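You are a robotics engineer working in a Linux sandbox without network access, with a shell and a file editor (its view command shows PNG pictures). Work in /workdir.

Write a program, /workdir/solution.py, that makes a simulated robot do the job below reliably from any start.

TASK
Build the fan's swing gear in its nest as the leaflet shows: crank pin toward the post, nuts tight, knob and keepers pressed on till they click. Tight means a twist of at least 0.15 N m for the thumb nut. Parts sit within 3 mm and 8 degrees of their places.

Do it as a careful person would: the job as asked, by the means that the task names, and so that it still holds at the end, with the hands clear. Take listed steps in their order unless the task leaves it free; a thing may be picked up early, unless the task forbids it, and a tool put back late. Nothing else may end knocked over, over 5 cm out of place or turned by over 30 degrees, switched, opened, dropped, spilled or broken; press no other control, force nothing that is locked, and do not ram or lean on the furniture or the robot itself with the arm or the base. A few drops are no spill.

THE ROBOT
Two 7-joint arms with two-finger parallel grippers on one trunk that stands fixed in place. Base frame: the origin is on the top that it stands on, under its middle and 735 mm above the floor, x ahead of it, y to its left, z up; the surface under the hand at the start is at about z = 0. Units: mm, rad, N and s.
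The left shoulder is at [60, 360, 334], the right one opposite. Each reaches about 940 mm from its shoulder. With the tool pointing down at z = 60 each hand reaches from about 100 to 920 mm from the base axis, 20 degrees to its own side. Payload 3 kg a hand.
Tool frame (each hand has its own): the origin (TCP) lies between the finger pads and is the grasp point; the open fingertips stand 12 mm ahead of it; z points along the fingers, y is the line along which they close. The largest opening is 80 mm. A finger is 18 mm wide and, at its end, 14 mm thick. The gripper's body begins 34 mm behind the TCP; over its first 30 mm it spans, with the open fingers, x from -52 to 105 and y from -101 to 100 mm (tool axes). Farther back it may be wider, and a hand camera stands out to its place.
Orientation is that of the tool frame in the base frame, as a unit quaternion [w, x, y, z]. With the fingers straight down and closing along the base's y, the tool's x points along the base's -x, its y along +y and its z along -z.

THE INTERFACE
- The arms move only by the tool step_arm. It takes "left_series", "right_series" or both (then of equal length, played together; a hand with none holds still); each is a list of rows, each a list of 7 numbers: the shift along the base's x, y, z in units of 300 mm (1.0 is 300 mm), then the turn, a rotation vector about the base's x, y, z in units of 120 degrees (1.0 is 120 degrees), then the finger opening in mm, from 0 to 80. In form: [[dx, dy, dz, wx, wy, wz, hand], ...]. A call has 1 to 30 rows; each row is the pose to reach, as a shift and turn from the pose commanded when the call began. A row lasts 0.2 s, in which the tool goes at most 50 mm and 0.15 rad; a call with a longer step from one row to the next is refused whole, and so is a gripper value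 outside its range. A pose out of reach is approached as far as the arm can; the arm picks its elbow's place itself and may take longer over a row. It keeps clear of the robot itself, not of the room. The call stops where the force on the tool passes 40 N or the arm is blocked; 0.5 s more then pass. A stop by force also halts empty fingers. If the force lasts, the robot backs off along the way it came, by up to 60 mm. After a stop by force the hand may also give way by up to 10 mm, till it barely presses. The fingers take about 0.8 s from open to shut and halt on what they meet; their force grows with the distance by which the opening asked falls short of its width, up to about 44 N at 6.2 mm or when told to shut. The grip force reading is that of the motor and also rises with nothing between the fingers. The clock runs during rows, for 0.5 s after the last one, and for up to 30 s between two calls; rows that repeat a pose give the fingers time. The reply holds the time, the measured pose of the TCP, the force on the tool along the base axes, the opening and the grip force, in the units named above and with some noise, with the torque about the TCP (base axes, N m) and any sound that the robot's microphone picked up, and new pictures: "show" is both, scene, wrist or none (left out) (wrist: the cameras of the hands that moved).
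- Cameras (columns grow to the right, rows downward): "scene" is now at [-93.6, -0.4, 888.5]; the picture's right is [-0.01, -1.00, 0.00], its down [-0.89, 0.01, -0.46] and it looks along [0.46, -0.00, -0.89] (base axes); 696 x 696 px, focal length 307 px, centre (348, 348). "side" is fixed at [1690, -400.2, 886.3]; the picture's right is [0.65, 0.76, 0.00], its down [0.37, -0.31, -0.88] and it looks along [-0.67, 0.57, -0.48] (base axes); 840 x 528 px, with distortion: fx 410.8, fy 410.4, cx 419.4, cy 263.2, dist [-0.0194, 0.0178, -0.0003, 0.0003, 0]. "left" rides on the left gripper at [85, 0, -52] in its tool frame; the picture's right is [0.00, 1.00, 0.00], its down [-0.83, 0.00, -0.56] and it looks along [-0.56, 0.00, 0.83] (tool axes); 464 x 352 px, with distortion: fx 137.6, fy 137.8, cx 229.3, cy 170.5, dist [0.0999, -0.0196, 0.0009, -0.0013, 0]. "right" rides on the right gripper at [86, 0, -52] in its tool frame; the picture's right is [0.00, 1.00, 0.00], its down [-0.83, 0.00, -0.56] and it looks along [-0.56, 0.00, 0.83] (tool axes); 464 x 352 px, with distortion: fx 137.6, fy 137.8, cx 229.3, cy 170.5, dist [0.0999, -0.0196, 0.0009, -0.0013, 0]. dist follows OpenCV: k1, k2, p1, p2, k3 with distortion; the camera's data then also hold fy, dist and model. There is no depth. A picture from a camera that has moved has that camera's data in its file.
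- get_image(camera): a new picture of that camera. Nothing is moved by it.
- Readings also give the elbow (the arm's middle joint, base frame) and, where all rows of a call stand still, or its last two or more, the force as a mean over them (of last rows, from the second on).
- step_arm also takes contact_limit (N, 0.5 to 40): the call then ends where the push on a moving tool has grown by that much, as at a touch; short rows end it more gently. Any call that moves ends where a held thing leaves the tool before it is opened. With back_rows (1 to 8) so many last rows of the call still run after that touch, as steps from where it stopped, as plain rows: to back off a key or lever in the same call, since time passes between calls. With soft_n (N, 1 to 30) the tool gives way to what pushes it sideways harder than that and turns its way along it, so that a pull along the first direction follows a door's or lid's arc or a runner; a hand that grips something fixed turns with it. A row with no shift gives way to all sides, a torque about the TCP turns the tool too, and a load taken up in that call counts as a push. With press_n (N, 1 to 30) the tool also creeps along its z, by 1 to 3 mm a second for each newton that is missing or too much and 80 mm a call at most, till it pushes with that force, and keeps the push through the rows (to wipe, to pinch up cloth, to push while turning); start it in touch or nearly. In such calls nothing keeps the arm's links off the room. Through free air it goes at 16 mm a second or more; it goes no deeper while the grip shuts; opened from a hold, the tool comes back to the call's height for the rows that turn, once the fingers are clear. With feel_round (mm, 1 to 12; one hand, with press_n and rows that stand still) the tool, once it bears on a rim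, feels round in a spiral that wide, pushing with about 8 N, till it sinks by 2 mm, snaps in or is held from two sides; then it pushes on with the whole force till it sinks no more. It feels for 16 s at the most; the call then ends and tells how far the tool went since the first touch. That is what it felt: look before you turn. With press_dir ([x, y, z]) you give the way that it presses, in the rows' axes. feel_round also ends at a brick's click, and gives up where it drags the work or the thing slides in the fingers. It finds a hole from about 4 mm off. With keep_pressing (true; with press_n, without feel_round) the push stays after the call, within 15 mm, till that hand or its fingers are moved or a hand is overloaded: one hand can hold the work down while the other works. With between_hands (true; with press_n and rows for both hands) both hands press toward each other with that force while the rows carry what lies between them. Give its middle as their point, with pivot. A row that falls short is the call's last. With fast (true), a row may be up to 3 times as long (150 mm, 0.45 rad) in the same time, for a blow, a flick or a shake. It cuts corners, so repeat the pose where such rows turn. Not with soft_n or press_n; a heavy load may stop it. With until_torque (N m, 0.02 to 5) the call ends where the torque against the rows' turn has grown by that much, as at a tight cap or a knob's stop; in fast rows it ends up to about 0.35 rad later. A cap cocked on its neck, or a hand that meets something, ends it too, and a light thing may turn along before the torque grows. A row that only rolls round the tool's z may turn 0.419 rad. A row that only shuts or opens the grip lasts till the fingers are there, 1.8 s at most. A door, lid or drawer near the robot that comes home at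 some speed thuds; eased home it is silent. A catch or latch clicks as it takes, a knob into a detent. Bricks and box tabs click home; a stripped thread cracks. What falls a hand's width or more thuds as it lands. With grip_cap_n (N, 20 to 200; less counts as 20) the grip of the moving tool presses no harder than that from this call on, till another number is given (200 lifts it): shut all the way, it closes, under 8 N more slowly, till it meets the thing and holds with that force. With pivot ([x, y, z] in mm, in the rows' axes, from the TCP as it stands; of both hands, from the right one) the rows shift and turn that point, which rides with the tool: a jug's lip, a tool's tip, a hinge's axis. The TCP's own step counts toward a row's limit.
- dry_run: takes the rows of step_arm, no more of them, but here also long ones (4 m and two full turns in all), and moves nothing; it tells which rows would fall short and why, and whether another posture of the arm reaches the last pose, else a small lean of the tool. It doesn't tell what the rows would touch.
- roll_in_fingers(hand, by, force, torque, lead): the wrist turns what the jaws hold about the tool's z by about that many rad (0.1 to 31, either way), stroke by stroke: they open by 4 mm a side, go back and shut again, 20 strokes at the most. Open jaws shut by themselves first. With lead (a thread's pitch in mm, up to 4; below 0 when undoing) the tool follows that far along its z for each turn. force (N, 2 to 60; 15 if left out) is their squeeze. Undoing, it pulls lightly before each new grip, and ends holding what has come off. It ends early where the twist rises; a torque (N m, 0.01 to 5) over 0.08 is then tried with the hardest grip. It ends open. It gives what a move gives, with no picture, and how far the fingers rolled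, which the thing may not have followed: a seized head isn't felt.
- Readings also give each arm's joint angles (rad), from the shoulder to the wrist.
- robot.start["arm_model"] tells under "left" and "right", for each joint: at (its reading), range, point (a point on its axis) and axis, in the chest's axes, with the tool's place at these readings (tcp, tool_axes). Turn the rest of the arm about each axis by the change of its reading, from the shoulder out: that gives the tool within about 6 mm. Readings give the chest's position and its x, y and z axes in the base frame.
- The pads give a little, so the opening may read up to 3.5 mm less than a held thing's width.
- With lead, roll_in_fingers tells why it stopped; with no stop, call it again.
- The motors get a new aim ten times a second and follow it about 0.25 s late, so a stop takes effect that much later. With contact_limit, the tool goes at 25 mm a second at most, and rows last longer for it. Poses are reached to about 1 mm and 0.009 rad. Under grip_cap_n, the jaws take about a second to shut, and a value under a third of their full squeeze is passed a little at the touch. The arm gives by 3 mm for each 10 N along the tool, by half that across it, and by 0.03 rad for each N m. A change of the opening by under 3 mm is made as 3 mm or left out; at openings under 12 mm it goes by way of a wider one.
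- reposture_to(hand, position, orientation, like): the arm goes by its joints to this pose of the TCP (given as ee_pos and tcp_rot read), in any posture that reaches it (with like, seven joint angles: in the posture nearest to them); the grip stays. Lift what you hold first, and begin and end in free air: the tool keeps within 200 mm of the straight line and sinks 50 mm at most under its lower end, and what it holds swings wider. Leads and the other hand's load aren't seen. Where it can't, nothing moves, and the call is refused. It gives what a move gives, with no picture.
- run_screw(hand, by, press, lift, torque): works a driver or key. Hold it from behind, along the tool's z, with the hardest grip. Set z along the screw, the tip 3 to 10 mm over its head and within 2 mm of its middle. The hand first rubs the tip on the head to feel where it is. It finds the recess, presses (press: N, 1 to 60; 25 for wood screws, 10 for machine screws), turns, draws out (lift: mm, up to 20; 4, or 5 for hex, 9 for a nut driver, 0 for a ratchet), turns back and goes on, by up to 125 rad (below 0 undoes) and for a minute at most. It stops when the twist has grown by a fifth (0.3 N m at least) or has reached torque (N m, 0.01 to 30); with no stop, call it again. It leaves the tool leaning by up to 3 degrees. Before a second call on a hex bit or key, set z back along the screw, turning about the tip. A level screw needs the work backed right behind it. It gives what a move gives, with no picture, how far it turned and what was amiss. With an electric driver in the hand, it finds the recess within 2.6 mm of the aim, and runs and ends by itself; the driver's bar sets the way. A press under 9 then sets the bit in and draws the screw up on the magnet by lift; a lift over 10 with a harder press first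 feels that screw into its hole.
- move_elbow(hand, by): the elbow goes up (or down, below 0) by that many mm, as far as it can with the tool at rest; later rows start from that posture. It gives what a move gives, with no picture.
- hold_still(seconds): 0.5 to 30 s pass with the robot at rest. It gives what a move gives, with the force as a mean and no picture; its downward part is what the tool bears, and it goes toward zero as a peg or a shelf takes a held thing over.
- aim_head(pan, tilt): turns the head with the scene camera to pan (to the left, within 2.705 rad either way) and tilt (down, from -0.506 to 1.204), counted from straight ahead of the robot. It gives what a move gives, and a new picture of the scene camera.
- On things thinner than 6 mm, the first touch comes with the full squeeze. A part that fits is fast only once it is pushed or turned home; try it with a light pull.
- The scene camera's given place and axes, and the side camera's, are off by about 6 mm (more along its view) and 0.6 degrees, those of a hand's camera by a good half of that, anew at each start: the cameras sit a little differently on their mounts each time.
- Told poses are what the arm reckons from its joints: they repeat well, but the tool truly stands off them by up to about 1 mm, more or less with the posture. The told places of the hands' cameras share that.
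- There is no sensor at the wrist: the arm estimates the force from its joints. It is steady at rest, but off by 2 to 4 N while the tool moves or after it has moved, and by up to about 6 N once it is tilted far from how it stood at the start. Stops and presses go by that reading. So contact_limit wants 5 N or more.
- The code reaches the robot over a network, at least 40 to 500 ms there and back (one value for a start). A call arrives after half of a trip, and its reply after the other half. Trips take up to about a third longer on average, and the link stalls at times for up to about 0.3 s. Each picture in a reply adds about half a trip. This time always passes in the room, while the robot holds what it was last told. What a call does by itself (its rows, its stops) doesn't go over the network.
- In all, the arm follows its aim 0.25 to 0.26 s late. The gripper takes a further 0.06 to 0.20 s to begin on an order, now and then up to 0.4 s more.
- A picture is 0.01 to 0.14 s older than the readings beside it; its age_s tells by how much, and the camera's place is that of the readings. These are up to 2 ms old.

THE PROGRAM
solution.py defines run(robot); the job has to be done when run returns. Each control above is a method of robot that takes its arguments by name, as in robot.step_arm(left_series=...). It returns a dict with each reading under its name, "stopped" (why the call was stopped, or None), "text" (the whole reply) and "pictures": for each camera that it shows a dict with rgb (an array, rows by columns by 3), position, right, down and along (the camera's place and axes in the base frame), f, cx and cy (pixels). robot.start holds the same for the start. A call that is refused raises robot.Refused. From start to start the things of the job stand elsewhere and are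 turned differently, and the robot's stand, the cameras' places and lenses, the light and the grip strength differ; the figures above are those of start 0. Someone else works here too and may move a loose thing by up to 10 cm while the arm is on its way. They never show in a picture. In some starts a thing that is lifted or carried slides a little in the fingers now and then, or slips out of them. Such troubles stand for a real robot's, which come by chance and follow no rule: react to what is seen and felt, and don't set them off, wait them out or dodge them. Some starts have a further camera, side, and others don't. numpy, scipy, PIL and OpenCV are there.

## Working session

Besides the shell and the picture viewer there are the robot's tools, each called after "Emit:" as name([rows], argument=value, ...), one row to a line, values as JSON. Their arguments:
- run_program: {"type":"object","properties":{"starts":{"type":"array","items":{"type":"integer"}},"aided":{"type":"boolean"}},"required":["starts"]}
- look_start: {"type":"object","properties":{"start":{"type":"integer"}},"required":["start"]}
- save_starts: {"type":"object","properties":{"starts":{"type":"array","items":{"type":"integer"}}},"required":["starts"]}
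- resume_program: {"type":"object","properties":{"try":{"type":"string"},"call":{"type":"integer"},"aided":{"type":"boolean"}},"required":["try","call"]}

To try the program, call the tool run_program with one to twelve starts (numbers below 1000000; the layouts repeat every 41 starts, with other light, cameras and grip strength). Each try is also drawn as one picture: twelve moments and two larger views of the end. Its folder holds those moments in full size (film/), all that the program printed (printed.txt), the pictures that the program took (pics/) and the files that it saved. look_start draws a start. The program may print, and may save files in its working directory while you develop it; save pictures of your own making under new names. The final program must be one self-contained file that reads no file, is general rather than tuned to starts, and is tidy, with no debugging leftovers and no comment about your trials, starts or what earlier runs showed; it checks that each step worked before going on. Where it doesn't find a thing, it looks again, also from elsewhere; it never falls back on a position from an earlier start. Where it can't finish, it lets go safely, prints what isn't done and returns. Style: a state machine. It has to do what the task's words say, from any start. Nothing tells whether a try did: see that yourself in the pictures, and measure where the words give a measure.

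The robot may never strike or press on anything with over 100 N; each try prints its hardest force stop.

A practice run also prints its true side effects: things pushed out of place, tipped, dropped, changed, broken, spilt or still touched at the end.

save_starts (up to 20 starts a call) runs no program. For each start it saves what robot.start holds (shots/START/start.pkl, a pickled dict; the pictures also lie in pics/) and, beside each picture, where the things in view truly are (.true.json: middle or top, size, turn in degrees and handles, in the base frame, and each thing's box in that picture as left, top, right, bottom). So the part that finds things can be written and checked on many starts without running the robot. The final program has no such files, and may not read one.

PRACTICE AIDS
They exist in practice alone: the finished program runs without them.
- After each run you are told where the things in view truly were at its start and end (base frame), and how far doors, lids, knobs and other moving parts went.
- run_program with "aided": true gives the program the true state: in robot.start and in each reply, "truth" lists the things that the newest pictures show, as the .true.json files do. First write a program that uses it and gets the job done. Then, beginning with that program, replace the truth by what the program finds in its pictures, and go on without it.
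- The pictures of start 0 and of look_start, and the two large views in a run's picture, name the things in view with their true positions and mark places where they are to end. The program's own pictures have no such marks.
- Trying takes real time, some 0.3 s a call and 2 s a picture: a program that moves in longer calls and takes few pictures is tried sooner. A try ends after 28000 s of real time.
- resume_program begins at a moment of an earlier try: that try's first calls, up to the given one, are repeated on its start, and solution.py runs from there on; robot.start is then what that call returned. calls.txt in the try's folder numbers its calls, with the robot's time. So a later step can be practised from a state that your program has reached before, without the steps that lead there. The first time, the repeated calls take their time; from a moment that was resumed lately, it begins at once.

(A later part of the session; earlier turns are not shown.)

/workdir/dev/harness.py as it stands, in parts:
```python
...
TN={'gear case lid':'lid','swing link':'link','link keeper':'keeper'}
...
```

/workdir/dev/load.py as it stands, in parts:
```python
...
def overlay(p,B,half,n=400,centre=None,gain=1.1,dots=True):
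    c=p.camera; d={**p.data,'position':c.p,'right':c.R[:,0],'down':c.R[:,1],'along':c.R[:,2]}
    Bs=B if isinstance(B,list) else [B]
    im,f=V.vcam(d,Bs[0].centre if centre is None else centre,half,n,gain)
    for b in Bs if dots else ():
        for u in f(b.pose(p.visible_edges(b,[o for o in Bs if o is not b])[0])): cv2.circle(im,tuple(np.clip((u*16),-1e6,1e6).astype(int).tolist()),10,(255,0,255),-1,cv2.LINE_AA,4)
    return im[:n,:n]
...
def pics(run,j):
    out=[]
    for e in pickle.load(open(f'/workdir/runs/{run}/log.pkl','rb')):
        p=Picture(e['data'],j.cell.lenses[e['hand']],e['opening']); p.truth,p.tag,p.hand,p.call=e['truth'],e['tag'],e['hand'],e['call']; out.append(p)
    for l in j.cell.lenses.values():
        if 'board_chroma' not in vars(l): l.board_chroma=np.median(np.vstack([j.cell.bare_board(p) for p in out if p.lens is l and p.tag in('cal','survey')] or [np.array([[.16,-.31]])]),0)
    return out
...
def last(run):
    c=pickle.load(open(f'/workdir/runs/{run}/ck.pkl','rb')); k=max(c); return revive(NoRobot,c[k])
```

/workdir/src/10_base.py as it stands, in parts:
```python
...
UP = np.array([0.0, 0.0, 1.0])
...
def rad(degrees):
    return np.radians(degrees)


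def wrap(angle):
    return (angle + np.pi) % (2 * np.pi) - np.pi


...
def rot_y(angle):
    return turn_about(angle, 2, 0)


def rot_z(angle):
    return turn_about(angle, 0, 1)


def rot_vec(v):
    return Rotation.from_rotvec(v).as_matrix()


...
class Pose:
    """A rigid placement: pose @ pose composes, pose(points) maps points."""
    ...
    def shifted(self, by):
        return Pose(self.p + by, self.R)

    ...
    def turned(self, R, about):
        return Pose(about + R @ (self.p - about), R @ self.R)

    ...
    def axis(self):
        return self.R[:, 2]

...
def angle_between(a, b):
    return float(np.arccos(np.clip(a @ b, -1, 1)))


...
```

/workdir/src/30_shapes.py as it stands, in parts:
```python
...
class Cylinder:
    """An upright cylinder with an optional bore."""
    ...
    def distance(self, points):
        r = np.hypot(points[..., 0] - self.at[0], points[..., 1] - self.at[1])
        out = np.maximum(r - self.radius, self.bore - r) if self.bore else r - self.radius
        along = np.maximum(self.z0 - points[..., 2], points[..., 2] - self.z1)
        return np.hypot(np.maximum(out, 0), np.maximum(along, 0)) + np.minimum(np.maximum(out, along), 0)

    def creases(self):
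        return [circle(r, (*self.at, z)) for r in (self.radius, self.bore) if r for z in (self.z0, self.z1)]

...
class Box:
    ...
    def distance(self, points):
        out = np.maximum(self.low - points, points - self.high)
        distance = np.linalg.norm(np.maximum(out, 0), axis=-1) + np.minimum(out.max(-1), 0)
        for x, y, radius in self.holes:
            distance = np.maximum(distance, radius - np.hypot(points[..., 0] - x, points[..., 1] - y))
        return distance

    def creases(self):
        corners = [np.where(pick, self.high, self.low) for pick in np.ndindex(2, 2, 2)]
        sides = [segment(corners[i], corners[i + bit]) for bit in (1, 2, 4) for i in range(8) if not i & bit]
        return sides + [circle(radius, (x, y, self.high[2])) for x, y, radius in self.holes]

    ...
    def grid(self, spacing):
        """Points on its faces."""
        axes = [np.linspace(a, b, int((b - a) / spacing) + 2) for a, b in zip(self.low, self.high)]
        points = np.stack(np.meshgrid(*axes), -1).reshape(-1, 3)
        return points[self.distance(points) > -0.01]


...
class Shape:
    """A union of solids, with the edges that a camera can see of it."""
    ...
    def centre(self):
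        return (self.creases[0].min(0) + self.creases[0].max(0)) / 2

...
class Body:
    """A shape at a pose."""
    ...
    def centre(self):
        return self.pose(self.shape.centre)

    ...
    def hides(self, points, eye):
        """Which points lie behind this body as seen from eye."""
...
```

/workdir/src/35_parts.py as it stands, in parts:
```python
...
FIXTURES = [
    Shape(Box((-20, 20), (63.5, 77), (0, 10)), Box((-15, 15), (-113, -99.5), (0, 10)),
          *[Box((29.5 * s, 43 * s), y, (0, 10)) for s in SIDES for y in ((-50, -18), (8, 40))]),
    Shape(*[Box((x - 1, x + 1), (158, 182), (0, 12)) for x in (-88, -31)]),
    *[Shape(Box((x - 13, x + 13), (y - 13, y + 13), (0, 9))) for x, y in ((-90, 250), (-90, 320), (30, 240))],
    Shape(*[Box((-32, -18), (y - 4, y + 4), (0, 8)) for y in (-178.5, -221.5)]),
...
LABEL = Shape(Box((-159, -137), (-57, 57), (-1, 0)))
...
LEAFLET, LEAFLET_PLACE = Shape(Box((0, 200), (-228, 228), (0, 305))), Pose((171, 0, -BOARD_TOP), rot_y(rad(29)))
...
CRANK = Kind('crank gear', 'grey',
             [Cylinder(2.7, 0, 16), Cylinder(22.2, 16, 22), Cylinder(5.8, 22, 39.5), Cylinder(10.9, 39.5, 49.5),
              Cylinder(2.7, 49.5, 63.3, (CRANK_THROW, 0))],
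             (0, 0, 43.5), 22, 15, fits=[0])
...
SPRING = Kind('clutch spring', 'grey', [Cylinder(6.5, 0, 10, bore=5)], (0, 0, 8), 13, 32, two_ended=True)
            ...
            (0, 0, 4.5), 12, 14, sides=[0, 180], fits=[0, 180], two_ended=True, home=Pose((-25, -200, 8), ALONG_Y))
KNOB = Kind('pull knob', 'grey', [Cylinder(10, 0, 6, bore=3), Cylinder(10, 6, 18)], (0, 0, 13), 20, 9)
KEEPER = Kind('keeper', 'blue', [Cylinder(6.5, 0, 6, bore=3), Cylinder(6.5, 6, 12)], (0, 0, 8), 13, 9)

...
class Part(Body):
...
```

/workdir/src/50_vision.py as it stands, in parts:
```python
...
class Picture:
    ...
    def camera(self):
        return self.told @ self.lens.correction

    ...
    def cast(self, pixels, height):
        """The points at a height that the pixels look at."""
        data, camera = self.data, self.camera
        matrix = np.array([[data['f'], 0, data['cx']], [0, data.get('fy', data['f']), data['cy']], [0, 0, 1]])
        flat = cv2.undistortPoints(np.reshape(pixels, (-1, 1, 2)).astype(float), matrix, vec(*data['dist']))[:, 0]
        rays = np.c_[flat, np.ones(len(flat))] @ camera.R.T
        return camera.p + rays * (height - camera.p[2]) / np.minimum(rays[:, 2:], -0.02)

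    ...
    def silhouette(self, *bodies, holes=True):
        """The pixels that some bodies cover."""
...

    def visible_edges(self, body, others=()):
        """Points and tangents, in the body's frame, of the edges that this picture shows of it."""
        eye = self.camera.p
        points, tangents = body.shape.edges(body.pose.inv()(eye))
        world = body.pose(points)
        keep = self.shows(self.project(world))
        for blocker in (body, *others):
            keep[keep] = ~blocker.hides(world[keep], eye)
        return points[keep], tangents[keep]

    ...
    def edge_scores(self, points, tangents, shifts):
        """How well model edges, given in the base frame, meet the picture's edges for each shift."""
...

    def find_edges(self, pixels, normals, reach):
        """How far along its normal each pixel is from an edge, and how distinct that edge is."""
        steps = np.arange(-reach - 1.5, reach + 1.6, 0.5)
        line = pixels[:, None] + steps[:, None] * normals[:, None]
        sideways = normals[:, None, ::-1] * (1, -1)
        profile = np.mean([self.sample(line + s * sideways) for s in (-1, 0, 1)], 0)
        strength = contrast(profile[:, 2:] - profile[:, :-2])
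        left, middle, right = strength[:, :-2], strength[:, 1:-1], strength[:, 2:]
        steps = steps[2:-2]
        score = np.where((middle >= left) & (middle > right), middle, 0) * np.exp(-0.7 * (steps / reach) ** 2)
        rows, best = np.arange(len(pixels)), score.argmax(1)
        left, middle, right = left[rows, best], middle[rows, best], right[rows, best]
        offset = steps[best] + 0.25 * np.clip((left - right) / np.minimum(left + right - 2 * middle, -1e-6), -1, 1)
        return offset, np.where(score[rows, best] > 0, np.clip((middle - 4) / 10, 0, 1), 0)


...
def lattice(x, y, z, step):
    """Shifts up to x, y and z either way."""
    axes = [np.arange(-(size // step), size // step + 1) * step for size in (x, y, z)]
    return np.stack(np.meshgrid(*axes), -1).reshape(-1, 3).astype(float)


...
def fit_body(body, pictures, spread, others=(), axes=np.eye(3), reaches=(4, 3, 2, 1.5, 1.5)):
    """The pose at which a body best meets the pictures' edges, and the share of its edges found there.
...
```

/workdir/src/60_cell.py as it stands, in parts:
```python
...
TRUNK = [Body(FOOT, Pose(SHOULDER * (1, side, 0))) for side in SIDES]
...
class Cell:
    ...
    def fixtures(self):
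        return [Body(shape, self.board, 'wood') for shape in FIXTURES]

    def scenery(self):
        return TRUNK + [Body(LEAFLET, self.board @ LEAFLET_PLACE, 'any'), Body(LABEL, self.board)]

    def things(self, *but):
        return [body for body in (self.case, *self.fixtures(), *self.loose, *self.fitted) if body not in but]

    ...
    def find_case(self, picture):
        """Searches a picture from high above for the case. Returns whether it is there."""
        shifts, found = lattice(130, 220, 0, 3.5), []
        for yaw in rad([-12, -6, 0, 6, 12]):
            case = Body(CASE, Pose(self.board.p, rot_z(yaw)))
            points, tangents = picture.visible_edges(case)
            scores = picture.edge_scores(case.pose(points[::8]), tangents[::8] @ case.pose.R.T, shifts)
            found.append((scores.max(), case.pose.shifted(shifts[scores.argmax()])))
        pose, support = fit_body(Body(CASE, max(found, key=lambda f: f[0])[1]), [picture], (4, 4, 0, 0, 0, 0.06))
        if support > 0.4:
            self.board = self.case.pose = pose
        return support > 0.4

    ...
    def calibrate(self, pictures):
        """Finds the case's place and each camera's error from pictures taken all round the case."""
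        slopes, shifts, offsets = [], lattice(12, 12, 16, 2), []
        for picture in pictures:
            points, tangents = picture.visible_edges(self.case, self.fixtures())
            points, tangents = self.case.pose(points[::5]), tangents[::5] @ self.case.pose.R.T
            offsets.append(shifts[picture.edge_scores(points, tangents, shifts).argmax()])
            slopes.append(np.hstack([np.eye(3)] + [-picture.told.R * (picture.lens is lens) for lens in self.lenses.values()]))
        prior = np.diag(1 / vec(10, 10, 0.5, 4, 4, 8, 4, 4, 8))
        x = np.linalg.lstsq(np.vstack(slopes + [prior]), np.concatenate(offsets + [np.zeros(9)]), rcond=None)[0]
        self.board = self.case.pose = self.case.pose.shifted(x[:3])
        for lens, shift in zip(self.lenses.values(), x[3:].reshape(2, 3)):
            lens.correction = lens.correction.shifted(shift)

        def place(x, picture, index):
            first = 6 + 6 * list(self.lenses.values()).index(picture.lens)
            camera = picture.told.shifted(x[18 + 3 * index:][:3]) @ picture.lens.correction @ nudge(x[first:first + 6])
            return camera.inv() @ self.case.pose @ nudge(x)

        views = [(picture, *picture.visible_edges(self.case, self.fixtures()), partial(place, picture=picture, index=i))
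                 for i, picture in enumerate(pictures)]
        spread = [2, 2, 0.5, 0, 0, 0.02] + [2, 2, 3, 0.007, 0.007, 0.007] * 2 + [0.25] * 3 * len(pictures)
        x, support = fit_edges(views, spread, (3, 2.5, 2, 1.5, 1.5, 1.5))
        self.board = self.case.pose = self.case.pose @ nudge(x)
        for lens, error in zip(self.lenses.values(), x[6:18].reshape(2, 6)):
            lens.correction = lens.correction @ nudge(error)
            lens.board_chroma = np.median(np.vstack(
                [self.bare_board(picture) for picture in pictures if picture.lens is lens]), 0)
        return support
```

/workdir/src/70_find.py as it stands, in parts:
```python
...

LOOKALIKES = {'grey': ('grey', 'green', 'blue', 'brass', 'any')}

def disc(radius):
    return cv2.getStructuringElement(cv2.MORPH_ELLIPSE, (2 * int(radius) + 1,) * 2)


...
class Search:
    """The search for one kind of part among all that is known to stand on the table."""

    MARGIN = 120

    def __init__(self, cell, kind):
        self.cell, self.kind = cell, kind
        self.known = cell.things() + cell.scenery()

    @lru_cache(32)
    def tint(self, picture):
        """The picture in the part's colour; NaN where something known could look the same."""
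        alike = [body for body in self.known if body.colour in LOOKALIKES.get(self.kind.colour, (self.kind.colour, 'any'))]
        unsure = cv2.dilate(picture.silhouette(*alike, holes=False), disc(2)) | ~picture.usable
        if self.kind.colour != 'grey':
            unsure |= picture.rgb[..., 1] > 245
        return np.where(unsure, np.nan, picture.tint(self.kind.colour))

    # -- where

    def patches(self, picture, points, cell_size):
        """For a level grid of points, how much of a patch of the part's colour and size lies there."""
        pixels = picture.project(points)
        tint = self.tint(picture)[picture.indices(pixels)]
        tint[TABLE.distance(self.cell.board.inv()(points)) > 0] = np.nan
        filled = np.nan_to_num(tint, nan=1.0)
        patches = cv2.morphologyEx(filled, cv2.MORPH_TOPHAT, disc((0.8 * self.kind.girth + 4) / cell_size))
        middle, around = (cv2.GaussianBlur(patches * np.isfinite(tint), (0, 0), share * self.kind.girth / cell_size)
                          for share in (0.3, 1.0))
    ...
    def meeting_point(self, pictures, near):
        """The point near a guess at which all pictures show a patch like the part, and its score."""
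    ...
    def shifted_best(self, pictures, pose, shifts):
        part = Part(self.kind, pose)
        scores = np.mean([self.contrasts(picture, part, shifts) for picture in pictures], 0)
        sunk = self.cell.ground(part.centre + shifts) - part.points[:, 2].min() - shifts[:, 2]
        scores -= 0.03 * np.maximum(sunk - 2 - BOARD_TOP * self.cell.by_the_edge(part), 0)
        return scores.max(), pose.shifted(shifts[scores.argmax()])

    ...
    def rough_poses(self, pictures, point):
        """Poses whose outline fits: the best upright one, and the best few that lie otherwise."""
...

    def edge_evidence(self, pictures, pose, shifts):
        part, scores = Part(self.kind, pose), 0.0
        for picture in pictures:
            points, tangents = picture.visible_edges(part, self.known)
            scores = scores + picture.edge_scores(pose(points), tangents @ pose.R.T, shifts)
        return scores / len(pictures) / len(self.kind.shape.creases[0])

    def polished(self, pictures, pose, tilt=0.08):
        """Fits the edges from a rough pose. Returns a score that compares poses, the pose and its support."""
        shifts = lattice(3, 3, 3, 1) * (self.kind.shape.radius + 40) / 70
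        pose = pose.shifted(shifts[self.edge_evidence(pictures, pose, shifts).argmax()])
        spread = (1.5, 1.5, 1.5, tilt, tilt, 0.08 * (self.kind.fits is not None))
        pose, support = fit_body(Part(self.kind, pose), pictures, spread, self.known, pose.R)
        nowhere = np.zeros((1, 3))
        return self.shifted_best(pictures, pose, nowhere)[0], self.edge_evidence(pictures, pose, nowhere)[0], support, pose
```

```bash
cd /workdir && python3 - <<'E'
s=open('src/35_parts.py').read()
s=s.replace("[Cylinder(10, 0, 6, bore=3), Cylinder(10, 6, 18)]","[Cylinder(10, 0, 6, bore=3), Cylinder(10, 6, 17), Cylinder(9, 17, 18)]")
s=s.replace("[Cylinder(6.5, 0, 6, bore=3), Cylinder(6.5, 6, 12)]","[Cylinder(6.5, 0, 6, bore=3), Cylinder(6.5, 6, 11), Cylinder(5.5, 11, 12)]")
open('src/35_parts.py','w').write(s)
s=open('src/70_find.py').read()
a=s.index("    @lru_cache(32)\n    def tint"); b=s.index("    # -- where")
s=s[:a]+'''    @lru_cache(32)
    def tint(self, picture):
        """The picture in the part's colour; NaN where something known could look the same."""
        colours = LOOKALIKES.get(self.kind.colour, (self.kind.colour, 'any'))
        unsure = picture.silhouette(*[body for body in self.cell.things() if body.colour in colours], holes=False)
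        unsure |= picture.shadow_of([body for body in self.cell.scenery() if body.colour in colours])
        unsure = cv2.dilate(unsure, disc(2)) | ~picture.usable
        if self.kind.colour != 'grey':
            unsure |= picture.rgb[..., 1] > 245
        return np.where(unsure, np.nan, picture.tint(self.kind.colour))

'''+s[b:]
a=s.index("    def polished(")
s=s[:a]+'''    def polished(self, pictures, pose, tilt=0.08):
        """Fits the edges, starting from a rough pose."""
        kind, nowhere = self.kind, np.zeros((1, 3))
        shifts = lattice(3, 3, 3, 1) * (kind.shape.radius + 40) / 70
        pose = pose.shifted(shifts[self.edge_evidence(pictures, pose, shifts).argmax()])
        spread = (1.5, 1.5, 1.5, tilt, tilt, 0.08 * (kind.fits is not None))
        pose, support = fit_body(Part(kind, pose), pictures, spread, self.known, pose.R)
        contrast, evidence = self.shifted_best(pictures, pose, nowhere)[0], self.edge_evidence(pictures, pose, nowhere)[0]
        return Fit(contrast + 2 * evidence + RESTING_BONUS * (tilt == 0), pose, contrast, support)

    def resting_poses(self, fits):
        """The poses to be expected near those that were fitted: level, or in the part's holder."""
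        poses = []
        for fit in fits:
            part = Part(self.kind, fit.pose)
            if not poses and angle_between(part.pose.axis, UP) < rad(20):
                poses.append(part.pose.turned(rot_vec(np.cross(part.pose.axis, UP)), part.centre))
        if self.kind.home is not None:
            holder = Part(self.kind, self.cell.board @ self.kind.home)
            poses += [holder.pose] * bool(holder.distance(Part(self.kind, fits[0].pose).centre) < 10)
        return [Pose(pose.p, rot_z(pose.yaw)) if pose.axis[2] > 0.9 else pose for pose in poses]

    def with_pin_found(self, pictures, pose):
        """The crank turned about its axis till its pin meets the pictures."""
        pin, shifts = Shape(CRANK.shape.solids[-1]), lattice(0.5, 0.5, 0.5, 0.5)
        poses = [pose @ Pose(R=rot_z(turn)) for turn in rad(np.arange(0, 360, 6))]
        return max(poses, key=lambda turned: sum(
            picture.edge_match(Body(pin, turned), shifts, [Part(CRANK, turned)]) for picture in pictures).max())

    def best_fit(self, pictures, point):
        """How the part lies near a point; None if the pictures do not show it there."""
        fits = sorted((self.polished(pictures, pose) for pose in self.rough_poses(pictures, point)), key=lambda fit: -fit.score)
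        fit = max(fits[:1] + [self.polished(pictures, pose, 0) for pose in self.resting_poses(fits)], key=lambda fit: fit.score)
        if self.kind is CRANK:
            fit = self.polished(pictures, self.with_pin_found(pictures, fit.pose), 0.03 * (fit.pose.axis[2] < 0.9999))
        if self.kind.two_ended and fit.pose.axis[2] < 0:
            fit = fit._replace(pose=fit.pose @ Pose().turned(rot_y(np.pi), self.kind.shape.centre))
        return fit
'''
a=s.index("    def edge_evidence("); b=s.index("    def polished(")
s=s[:a]+'''    def edge_evidence(self, pictures, pose, shifts):
        scores = [picture.edge_match(Part(self.kind, pose), shifts, self.known) for picture in pictures]
        return np.mean(scores, 0) / len(self.kind.shape.creases[0])

'''+s[b:]
s=s.replace("LOOKALIKES = ","Fit = namedtuple('Fit', 'score pose contrast support')\nRESTING_BONUS = 0.12\nLOOKALIKES = ",1)
open('src/70_find.py','w').write(s)
s=open('src/10_base.py').read()
s="from collections import namedtuple\n"+s
open('src/10_base.py','w').write(s)
s=open('src/50_vision.py').read()
s=s.replace('''    def visible_edges(self''','''    def shadow_of(self, bodies):
        """The pixels in which large bodies hide the table."""
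        rows, columns = self.rgb.shape[:2]
        ground = self.cast(np.mgrid[2:rows:4, 2:columns:4][::-1].transpose(1, 2, 0), 0.0)
        hidden = np.any([body.hides(ground, self.camera.p) for body in bodies], 0)
        return cv2.resize(np.uint8(hidden).reshape(-1, (columns + 1) // 4), (columns, rows), interpolation=cv2.INTER_NEAREST)

    def visible_edges(self''')
s=s.replace('''    def find_edges(self''','''    def edge_match(self, body, shifts, others=(), every=1):
        points, tangents = self.visible_edges(body, others)
        return self.edge_scores(body.pose(points[::every]), tangents[::every] @ body.pose.R.T, shifts)

    def find_edges(self''')
open('src/50_vision.py','w').write(s)
s=open('src/60_cell.py').read()
s=s.replace('''            points, tangents = picture.visible_edges(case)
            scores = picture.edge_scores(case.pose(points[::8]), tangents[::8] @ case.pose.R.T, shifts)
''','''            scores = picture.edge_match(case, shifts, every=8)
''').replace('''            points, tangents = picture.visible_edges(self.case, self.fixtures())
            points, tangents = self.case.pose(points[::5]), tangents[::5] @ self.case.pose.R.T
            offsets.append(shifts[picture.edge_scores(points, tangents, shifts).argmax()])
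''','''            offsets.append(shifts[picture.edge_match(self.case, shifts, self.fixtures(), 5).argmax()])
''')
s=s.replace("return TRUNK + [Body(LEAFLET, self.board @ LEAFLET_PLACE, 'any'), Body(LABEL, self.board)]","return TRUNK + [Body(LEAFLET, self.board @ LEAFLET_PLACE, 'any')]")
s=s.replace("[Body(shape, self.board, 'wood') for shape in FIXTURES]","[Body(shape, self.board, 'wood') for shape in FIXTURES] + [Body(LABEL, self.board)]")
open('src/60_cell.py','w').write(s)
E
cat > /tmp/c.py <<'E'
exec(open('/workdir/dev/load.py').read())
rng=np.random.default_rng(0); ims=[]
for s in map(int,sys.argv[2:]):
    run=f'020_start{s}'; j=last(run); c=j.cell; P=[p for p in pics(run,j) if p.tag.startswith('inspect')]
    parts=sorted(c.loose,key=lambda p:-p.centre[1]); allp=list(c.loose)
    for i,part in enumerate(parts):
        c.loose=[p for p in allp if p is not part]; se=Search(c,part.kind); pp=P[2*i:2*i+2]; t=time.time()
        tr=min((x for p in pp for x in p.truth if TN.get(x['name'],x['name'])==part.kind.name),key=lambda x:np.linalg.norm(x['centre']-part.centre),default=None)
        sc,pt=se.meeting_point(pp,part.centre+rng.normal(0,6,3)*(1,1,0))
        f=se.best_fit(pp,pt); b=Part(part.kind,f.pose)
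        print(part.kind.name.ljust(14),s,'meet %.2f reg %.2f sup %.2f'%(sc,f.contrast,f.support),b.centre-part.centre,'tilt %.0f'%np.degrees(angle_between(f.pose.axis,UP)),'/',tr and tr['tilt'],'dyaw %.1f'%np.degrees(wrap(f.pose.yaw-part.pose.yaw)) if part.kind.fits else '','%.1fs'%(time.time()-t))
        if part.kind in(CRANK,SPRING): ims+=[overlay(p,b,b.shape.radius*1.1+2,200) for p in pp]
cv2.imwrite(f'/tmp/s{sys.argv[1]}.png',V.grid(ims,8))
E
export OMP_NUM_THREADS=1 OPENBLAS_NUM_THREADS=1; (python3 /tmp/c.py A 0 1 3 4 > /tmp/A.txt & python3 /tmp/c.py B 5 9 12 13 15 > /tmp/B.txt; wait); sort /tmp/A.txt /tmp/B.txt
```

```text
clutch spindle 0 meet 0.35 reg 0.48 sup 0.67 [-0.52 -0.3   0.71] tilt 0 / 0  1.0s
clutch spindle 1 meet 0.31 reg 0.42 sup 0.70 [0.07 0.08 0.69] tilt 0 / 0  0.9s
clutch spindle 12 meet 0.43 reg 0.50 sup 0.56 [-0.1  -0.21 -0.6 ] tilt 0 / 0  1.0s
clutch spindle 13 meet 0.34 reg 0.43 sup 0.75 [-0.18  0.21 -0.26] tilt 0 / 0  1.0s
clutch spindle 15 meet 0.39 reg 0.49 sup 0.65 [-0.42  0.12 -0.36] tilt 0 / 0  0.9s
clutch spindle 3 meet 0.39 reg 0.48 sup 0.49 [-0.35 -0.76 -0.48] tilt 0 / 0  1.0s
clutch spindle 4 meet 0.40 reg 0.46 sup 0.70 [1.43 0.55 0.22] tilt 0 / 0  0.9s
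clutch spindle 5 meet 0.44 reg 0.56 sup 0.60 [-0.84 -0.33 -0.2 ] tilt 0 / 0  1.0s
clutch spindle 9 meet 0.38 reg 0.48 sup 0.47 [0.5  0.06 0.04] tilt 0 / 0  1.0s
clutch spring  0 meet 0.27 reg 0.50 sup 0.51 [ 0.61 -0.54  0.29] tilt 0 / 0  0.7s
clutch spring  1 meet -0.00 reg -0.12 sup 0.00 [-73.81 -78.21  -6.54] tilt 0 / 0  0.3s
clutch spring  12 meet 0.27 reg 0.59 sup 0.65 [0.1  0.71 0.13] tilt 0 / 0  0.7s
clutch spring  13 meet 0.23 reg 0.44 sup 0.53 [0.71 0.35 0.96] tilt 0 / 0  0.6s
clutch spring  15 meet 0.26 reg 0.50 sup 0.56 [ 0.99 -0.46  0.13] tilt 0 / 0  0.6s
clutch spring  3 meet 0.25 reg 0.51 sup 0.63 [ 0.83 -0.51  0.38] tilt 12 / 0  0.7s
clutch spring  4 meet 0.24 reg 0.56 sup 0.52 [0.41 0.33 0.68] tilt 0 / 0  0.7s
clutch spring  5 meet 0.24 reg 0.44 sup 0.55 [-0.1  -0.2   1.07] tilt 0 / 0  0.7s
clutch spring  9 meet 0.15 reg 0.44 sup 0.44 [1.12 0.29 0.13] tilt 0 / 0  0.7s
crank gear     0 meet 0.49 reg 0.77 sup 0.68 [-0.4  -0.07 -0.83] tilt 0 / 0 dyaw -0.7 1.5s
crank gear     1 meet 0.44 reg 0.79 sup 0.74 [-0.25 -0.13 -0.79] tilt 0 / 0 dyaw -1.5 1.4s
crank gear     12 meet 0.44 reg 0.74 sup 0.65 [-0.36  0.07 -1.01] tilt 0 / 0 dyaw 0.4 1.4s
crank gear     13 meet 0.46 reg 0.80 sup 0.79 [ 0.13  0.1  -0.89] tilt 0 / 0 dyaw 0.2 1.3s
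crank gear     15 meet 0.50 reg 0.78 sup 0.70 [ 0.14 -0.49 -1.91] tilt 0 / 0 dyaw 0.2 1.3s
crank gear     3 meet 0.48 reg 0.77 sup 0.66 [ 0.01 -0.73 -0.61] tilt 0 / 0 dyaw -1.2 1.4s
crank gear     4 meet 0.48 reg 0.76 sup 0.64 [-0.23  0.45 -1.55] tilt 0 / 0 dyaw 2.7 1.5s
crank gear     5 meet 0.48 reg 0.78 sup 0.63 [-0.57  0.11 -1.47] tilt 0 / 0 dyaw 4.6 1.5s
crank gear     9 meet 0.47 reg 0.71 sup 0.57 [ 0.49  0.43 -0.39] tilt 0 / 0 dyaw 3.9 1.5s
idler axle     0 meet 0.51 reg 0.70 sup 0.87 [-1.07 -0.19  0.07] tilt 0 / 0  0.7s
idler axle     1 meet 0.44 reg 0.71 sup 0.89 [ 0.22 -0.24  0.4 ] tilt 0 / 0  0.6s
idler axle     12 meet 0.39 reg 0.66 sup 0.56 [-0.7  -0.58 -0.07] tilt 0 / 0  0.7s
idler axle     13 meet 0.46 reg 0.72 sup 0.90 [-0.63 -0.07  1.36] tilt 0 / 0  0.6s
idler axle     15 meet 0.44 reg 0.68 sup 0.82 [-0.72 -0.26 -0.89] tilt 0 / 0  0.6s
idler axle     3 meet 0.38 reg 0.69 sup 0.62 [-1.38 -0.84  3.08] tilt 0 / 0  0.7s
idler axle     4 meet 0.41 reg 0.65 sup 0.75 [ 0.38  0.34 -1.  ] tilt 0 / 0  0.6s
idler axle     5 meet 0.48 reg 0.69 sup 0.91 [-1.17 -0.47 -0.18] tilt 0 / 0  0.7s
idler axle     9 meet 0.42 reg 0.63 sup 0.84 [ 2.13 -0.46  0.19] tilt 5 / 0  0.7s
idler gear     0 meet 0.54 reg 0.89 sup 0.63 [-0.12 -0.09  0.6 ] tilt 0 / 0  1.0s
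idler gear     1 meet 0.53 reg 0.89 sup 0.53 [0.22 0.14 0.31] tilt 0 / 0  0.9s
idler gear     12 meet 0.55 reg 0.83 sup 0.53 [0.76 0.26 1.12] tilt 0 / 0  1.0s
idler gear     13 meet 0.54 reg 0.89 sup 0.67 [1.17 0.12 0.8 ] tilt 0 / 0  0.9s
idler gear     15 meet 0.51 reg 0.89 sup 0.57 [0.05 0.19 0.03] tilt 0 / 0  0.9s
idler gear     3 meet 0.53 reg 0.85 sup 0.52 [ 0.25 -1.08  0.05] tilt 0 / 0  1.0s
idler gear     4 meet 0.54 reg 0.92 sup 0.56 [ 0.11 -0.24  0.64] tilt 0 / 0  0.9s
idler gear     5 meet 0.56 reg 0.87 sup 0.58 [-0.96 -0.03 -0.18] tilt 0 / 0  0.9s
idler gear     9 meet 0.55 reg 0.86 sup 0.48 [0.77 0.63 0.97] tilt 0 / 0  1.0s
keeper         0 meet 0.58 reg 0.63 sup 0.67 [ 0.78  0.64 -0.03] tilt 0 / 0  0.7s
keeper         0 meet 0.58 reg 0.83 sup 0.66 [ 0.55  0.08 -0.07] tilt 0 / 0  0.7s
keeper         1 meet 0.48 reg 0.70 sup 0.72 [ 0.83 -0.11 -0.46] tilt 0 / 0  0.7s
keeper         1 meet 0.51 reg 0.76 sup 0.75 [0.58 0.14 0.27] tilt 0 / 0  0.7s
keeper         12 meet 0.55 reg 0.84 sup 0.62 [ 0.7   0.35 -0.09] tilt 0 / 0  0.7s
keeper         12 meet 0.55 reg 0.84 sup 0.70 [0.7  0.56 0.4 ] tilt 0 / 0  0.7s
keeper         13 meet 0.00 reg 0.00 sup 0.10 [-48.44 -50.24  -0.03] tilt 0 / 0  0.6s
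keeper         13 meet 0.60 reg 0.71 sup 0.51 [0.15 0.47 0.54] tilt 0 / 0  0.7s
keeper         15 meet 0.56 reg 0.81 sup 0.68 [ 0.35 -0.03  0.23] tilt 0 / 0  0.7s
keeper         15 meet 0.58 reg 0.78 sup 0.55 [ 0.48 -0.8   0.42] tilt 0 / 0  0.7s
keeper         3 meet 0.53 reg 0.83 sup 0.69 [0.65 0.59 1.13] tilt 0 / 0  0.7s
keeper         3 meet 0.54 reg 0.82 sup 0.66 [0.39 0.2  0.73] tilt 0 / 0  0.7s
keeper         4 meet 0.58 reg 0.84 sup 0.60 [-0.16 -0.4   0.15] tilt 0 / 0  0.7s
keeper         4 meet 0.59 reg 0.85 sup 0.59 [ 0.04  0.08 -0.5 ] tilt 0 / 0  0.7s
keeper         5 meet 0.53 reg 0.84 sup 0.61 [0.66 0.61 1.19] tilt 0 / 0  0.8s
keeper         5 meet 0.58 reg 0.85 sup 0.59 [ 0.61 -0.    0.61] tilt 0 / 0  0.7s
keeper         9 meet 0.53 reg 0.85 sup 0.58 [1.4  0.06 0.13] tilt 8 / 0  0.7s
keeper         9 meet 0.55 reg 0.84 sup 0.53 [0.34 0.21 0.35] tilt 7 / 0  0.7s
lid            0 meet 0.51 reg 0.74 sup 0.82 [ 0.08 -0.5  -0.03] tilt 0 / 0 dyaw -0.1 4.8s
lid            1 meet 0.05 reg 0.20 sup 0.20 [-2.11 18.48 29.34] tilt 0 / 0 dyaw -112.7 4.1s
lid            12 meet 0.50 reg 0.77 sup 0.88 [ 0.33  0.24 -0.32] tilt 0 / 0 dyaw 0.0 5.0s
lid            13 meet 0.50 reg 0.79 sup 0.87 [0.23 0.05 0.52] tilt 0 / 0 dyaw -0.3 4.3s
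lid            15 meet 0.49 reg 0.79 sup 0.88 [ 0.42 -0.52 -0.43] tilt 0 / 0 dyaw -0.0 4.4s
lid            3 meet 0.50 reg 0.69 sup 0.87 [-0.3  -0.8  -0.17] tilt 0 / 0 dyaw -0.7 4.4s
lid            4 meet 0.50 reg 0.73 sup 0.83 [-0.3  -0.47  0.04] tilt 0 / 0 dyaw -0.1 4.3s
lid            5 meet 0.52 reg 0.77 sup 0.86 [-0.82  0.36 -0.13] tilt 0 / 0 dyaw -0.6 5.0s
lid            9 meet 0.50 reg 0.71 sup 0.83 [ 0.08 -0.43  0.  ] tilt 0 / 0 dyaw 0.0 4.8s
link           0 meet 0.39 reg 0.70 sup 0.79 [ 0.64 -0.33  0.21] tilt 0 / 0 dyaw -0.0 2.6s
link           1 meet 0.02 reg 0.07 sup 0.40 [68.    9.76 18.55] tilt 90 / 0 dyaw 179.3 2.4s
link           12 meet 0.44 reg 0.80 sup 0.81 [0.56 0.01 0.39] tilt 0 / 0 dyaw -0.1 2.6s
link           13 meet 0.43 reg 0.73 sup 0.86 [ 0.25 -0.08  0.35] tilt 0 / 0 dyaw -0.0 2.2s
link           15 meet 0.45 reg 0.75 sup 0.82 [0.33 0.24 0.75] tilt 0 / 0 dyaw 0.0 2.3s
link           3 meet 0.40 reg 0.72 sup 0.82 [ 0.46 -0.7   0.41] tilt 0 / 0 dyaw 0.2 2.6s
link           4 meet 0.45 reg 0.74 sup 0.83 [-0.23  0.29 -0.13] tilt 0 / 0 dyaw -180.0 2.4s
link           5 meet 0.42 reg 0.74 sup 0.79 [ 0.28 -0.23  0.4 ] tilt 0 / 0 dyaw -0.0 2.4s
link           9 meet 0.42 reg 0.74 sup 0.71 [-0.37 -0.16  0.13] tilt 0 / 0 dyaw -179.9 2.6s
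pull knob      0 meet 0.55 reg 0.88 sup 0.68 [ 0.66  0.06 -0.01] tilt 0 / 0  0.9s
pull knob      1 meet -0.00 reg 0.00 sup 0.92 [-63.14 -43.57   5.08] tilt 133 / 0  0.6s
pull knob      12 meet 0.58 reg 0.83 sup 0.61 [-0.28 -0.16  0.35] tilt 0 / 0  0.9s
pull knob      13 meet 0.50 reg 0.86 sup 0.65 [0.25 0.05 0.91] tilt 0 / 0  0.8s
pull knob      15 meet 0.53 reg 0.81 sup 0.68 [ 0.11  0.02 -0.84] tilt 0 / 0  0.8s
pull knob      3 meet 0.52 reg 0.82 sup 0.64 [0.58 0.   1.03] tilt 0 / 0  0.8s
pull knob      4 meet 0.50 reg 0.81 sup 0.66 [ 0.01 -0.3   0.43] tilt 0 / 0  0.8s
pull knob      5 meet 0.60 reg 0.88 sup 0.64 [0.6  0.24 0.98] tilt 0 / 0  0.8s
pull knob      9 meet 0.52 reg 0.78 sup 0.59 [0.69 0.5  0.64] tilt 0 / 0  0.8s
thumb nut      0 meet 0.55 reg 0.86 sup 0.72 [ 0.08 -0.49  0.09] tilt 0 / 0  0.9s
thumb nut      0 meet 0.57 reg 0.85 sup 0.87 [ 0.87 -0.33 -0.49] tilt 0 / 0  0.8s
thumb nut      1 meet -0.00 reg 0.00 sup 0.24 [-55.99 -73.92  -9.67] tilt 0 / 0  0.6s
thumb nut      1 meet 0.65 reg 0.68 sup 0.65 [-4.83  2.92 -4.69] tilt 39 / 33  0.4s
thumb nut      12 meet 0.58 reg 0.90 sup 0.87 [0.48 0.25 0.06] tilt 0 / 0  0.9s
thumb nut      12 meet 0.60 reg 0.91 sup 0.86 [ 0.37  0.17 -0.12] tilt 0 / 0  0.8s
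thumb nut      13 meet 0.55 reg 0.89 sup 0.87 [0.27 0.4  0.13] tilt 0 / 0  0.8s
thumb nut      13 meet 0.61 reg 0.88 sup 0.86 [0.34 0.34 0.48] tilt 0 / 0  0.8s
thumb nut      15 meet 0.43 reg 0.83 sup 0.70 [ 0.09 -0.5   0.36] tilt 90 / 90  0.7s
thumb nut      15 meet 0.56 reg 0.88 sup 0.80 [-0.26 -0.42 -0.8 ] tilt 0 / 0  0.8s
thumb nut      3 meet 0.54 reg 0.87 sup 0.78 [ 0.27 -0.77 -0.39] tilt 0 / 0  0.9s
thumb nut      3 meet 0.55 reg 0.83 sup 0.78 [ 0.01 -0.16  1.52] tilt 57 / 57  0.8s
thumb nut      4 meet 0.56 reg 0.90 sup 0.84 [ 0.01  0.3  -0.6 ] tilt 0 / 0  0.8s
thumb nut      4 meet 0.60 reg 0.86 sup 0.78 [-0.48 -0.03  0.03] tilt 0 / 0  0.8s
thumb nut      5 meet 0.57 reg 0.88 sup 0.70 [0.46 0.26 0.56] tilt 0 / 0  0.9s
thumb nut      5 meet 0.60 reg 0.88 sup 0.82 [-0.29  0.38 -0.08] tilt 0 / 0  0.9s
thumb nut      9 meet 0.50 reg 0.75 sup 0.56 [1.17 1.31 1.38] tilt 94 / 90  0.8s
thumb nut      9 meet 0.61 reg 0.83 sup 0.71 [ 0.63 -0.1   0.83] tilt 31 / 32  0.9s
worm gear      0 meet 0.47 reg 0.86 sup 0.59 [-0.31 -0.04  0.21] tilt 0 / 0  0.9s
worm gear      1 meet 0.49 reg 0.78 sup 0.80 [-0.35  0.07 -0.04] tilt 0 / 0  0.9s
worm gear      12 meet 0.51 reg 0.76 sup 0.75 [-0.57 -0.23 -0.24] tilt 0 / 0  0.9s
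worm gear      13 meet 0.45 reg 0.79 sup 0.84 [0.17 0.03 0.1 ] tilt 0 / 0  0.8s
worm gear      15 meet 0.53 reg 0.83 sup 0.80 [-0.01 -0.74 -0.05] tilt 0 / 0  0.8s
worm gear      3 meet 0.50 reg 0.80 sup 0.74 [ 0.21 -0.72 -0.25] tilt 0 / 0  0.9s
worm gear      4 meet 0.49 reg 0.85 sup 0.75 [-0.01 -0.08 -0.48] tilt 0 / 0  0.9s
worm gear      5 meet 0.52 reg 0.85 sup 0.71 [-0.67  0.18 -0.15] tilt 0 / 0  0.9s
worm gear      9 meet 0.50 reg 0.84 sup 0.67 [ 0.45 -0.08 -0.15] tilt 0 / 0  0.9s
worm shaft     0 meet 0.39 reg 0.69 sup 0.51 [-0.04 -0.21  0.37] tilt 90 / 0  1.0s
worm shaft     1 meet 0.41 reg 0.70 sup 0.67 [ 0.41 -0.24  0.67] tilt 90 / 0  1.0s
worm shaft     12 meet 0.39 reg 0.72 sup 0.54 [ 0.    0.05 -0.44] tilt 90 / 0  1.0s
worm shaft     13 meet 0.37 reg 0.71 sup 0.72 [ 0.41  0.22 -0.  ] tilt 90 / 0  1.0s
worm shaft     15 meet 0.38 reg 0.70 sup 0.61 [-0.02 -0.3  -0.14] tilt 90 / 0  0.9s
worm shaft     3 meet 0.41 reg 0.74 sup 0.57 [-0.04 -0.37 -0.99] tilt 90 / 0  1.1s
worm shaft     4 meet 0.43 reg 0.71 sup 0.58 [ 0.96  0.51 -0.39] tilt 90 / 0  1.1s
worm shaft     5 meet 0.44 reg 0.72 sup 0.50 [-0.39  0.29 -0.22] tilt 90 / 0  1.1s
worm shaft     9 meet 0.40 reg 0.72 sup 0.48 [ 0.71  0.31 -0.68] tilt 90 / 0  1.1s
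```

```bash
cd /workdir && grep -h "no view" runs/020_*/dev.txt; cut -c1-150 runs/020_start1/dev.txt | tail -16; cut -c1-150 runs/020_start13/dev.txt | tail -6
```

```text
surveyed 76.0
idler gear [405. 319.  23.] [-15.57  10.02  93.41] [ 55.18 -15.51  55.66] 95.7 0.7911171719999999
idler axle [269.47 269.92  30.89] [-13.4  -24.69  83.62] [ 82.88 -22.58  82.35] 121.1 1.1173478990000003
crank gear [361. 212.  44.] [-13.74 -15.37 108.66] [ 0.43 79.26 77.64] 141.2 0.7176545099999991
clutch spindle [269.6  199.92  43.09] [ -0.05 -21.47 104.75] [ 0.12 77.03 75.47] 161.3 0.7472712169999998
worm shaft [294.25 119.97  25.59] [-24.07   5.19 128.16] [ 46.69 -81.17  91.54] 181.2 0.7002066129999989
worm gear [499.  28.  20.] [ 12.19 -19.44 115.84] [-95.66  -1.26  92.95] 195.5 1.0793791079999995
clutch spring the right arm did not get through: None
thumb nut [ 238. -245.   19.] [-19.4   20.95  91.26] [50.4  28.81 54.76] 241.6 0.7823240229999993
link [ 335.43 -249.96   22.09] [-14.18  14.97 107.72] [ -0.97 -78.37  76.08] 262.7 0.6922040100000011
lid [ 430. -275.   23.] [-30.73   8.85 170.91] [ 89.    87.54 121.76] 279.6 2.1051646319999993
pull knob [ 189. -345.    9.] [ -6.99   3.27 127.28] [106.15  27.48 108.46] 296.9 2.581561186000002
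keeper [ 416. -363.   18.] [-15.11 -14.05 107.71] [ 0.63 57.14 55.96] 315.4 0.8183813700000009
keeper [ 363. -436.   18.] [  5.63 -20.51 107.71] [-32.1   59.91  66.57] 337.9 0.9389040689999995
thumb nut [ 201. -479.    9.] [-18.83 -11.94 115.96] [ 92.77 -52.71 102.83] 372.9 2.191575406000002
[166] t=373 pic=42 step 0 worm shaft: choose
lid [ 490. -237.   23.] [-31.94   2.67 170.89] [-28.89 119.94 121.71] 255.9 2.060138188
clutch spring [ 290. -282.   17.] [-18.9   22.65  89.32] [55.33 11.07 55.04] 271.7 0.7207746579999998
pull knob [ 225. -293.   21.] [-18.51  22.75  89.01] [54.94 12.38 54.43] 291.7 0.791402331999997
keeper [ 387. -304.   18.] [-18.6   22.05  90.22] [55.55 11.88 55.53] 311.2 0.808215508
keeper [ 390. -377.    6.] [-10.08  48.46  79.83] [-67.77   2.88  65.13] 332.4 0.8935280940000006
[160] t=332 pic=43 step 0 worm shaft: choose
```

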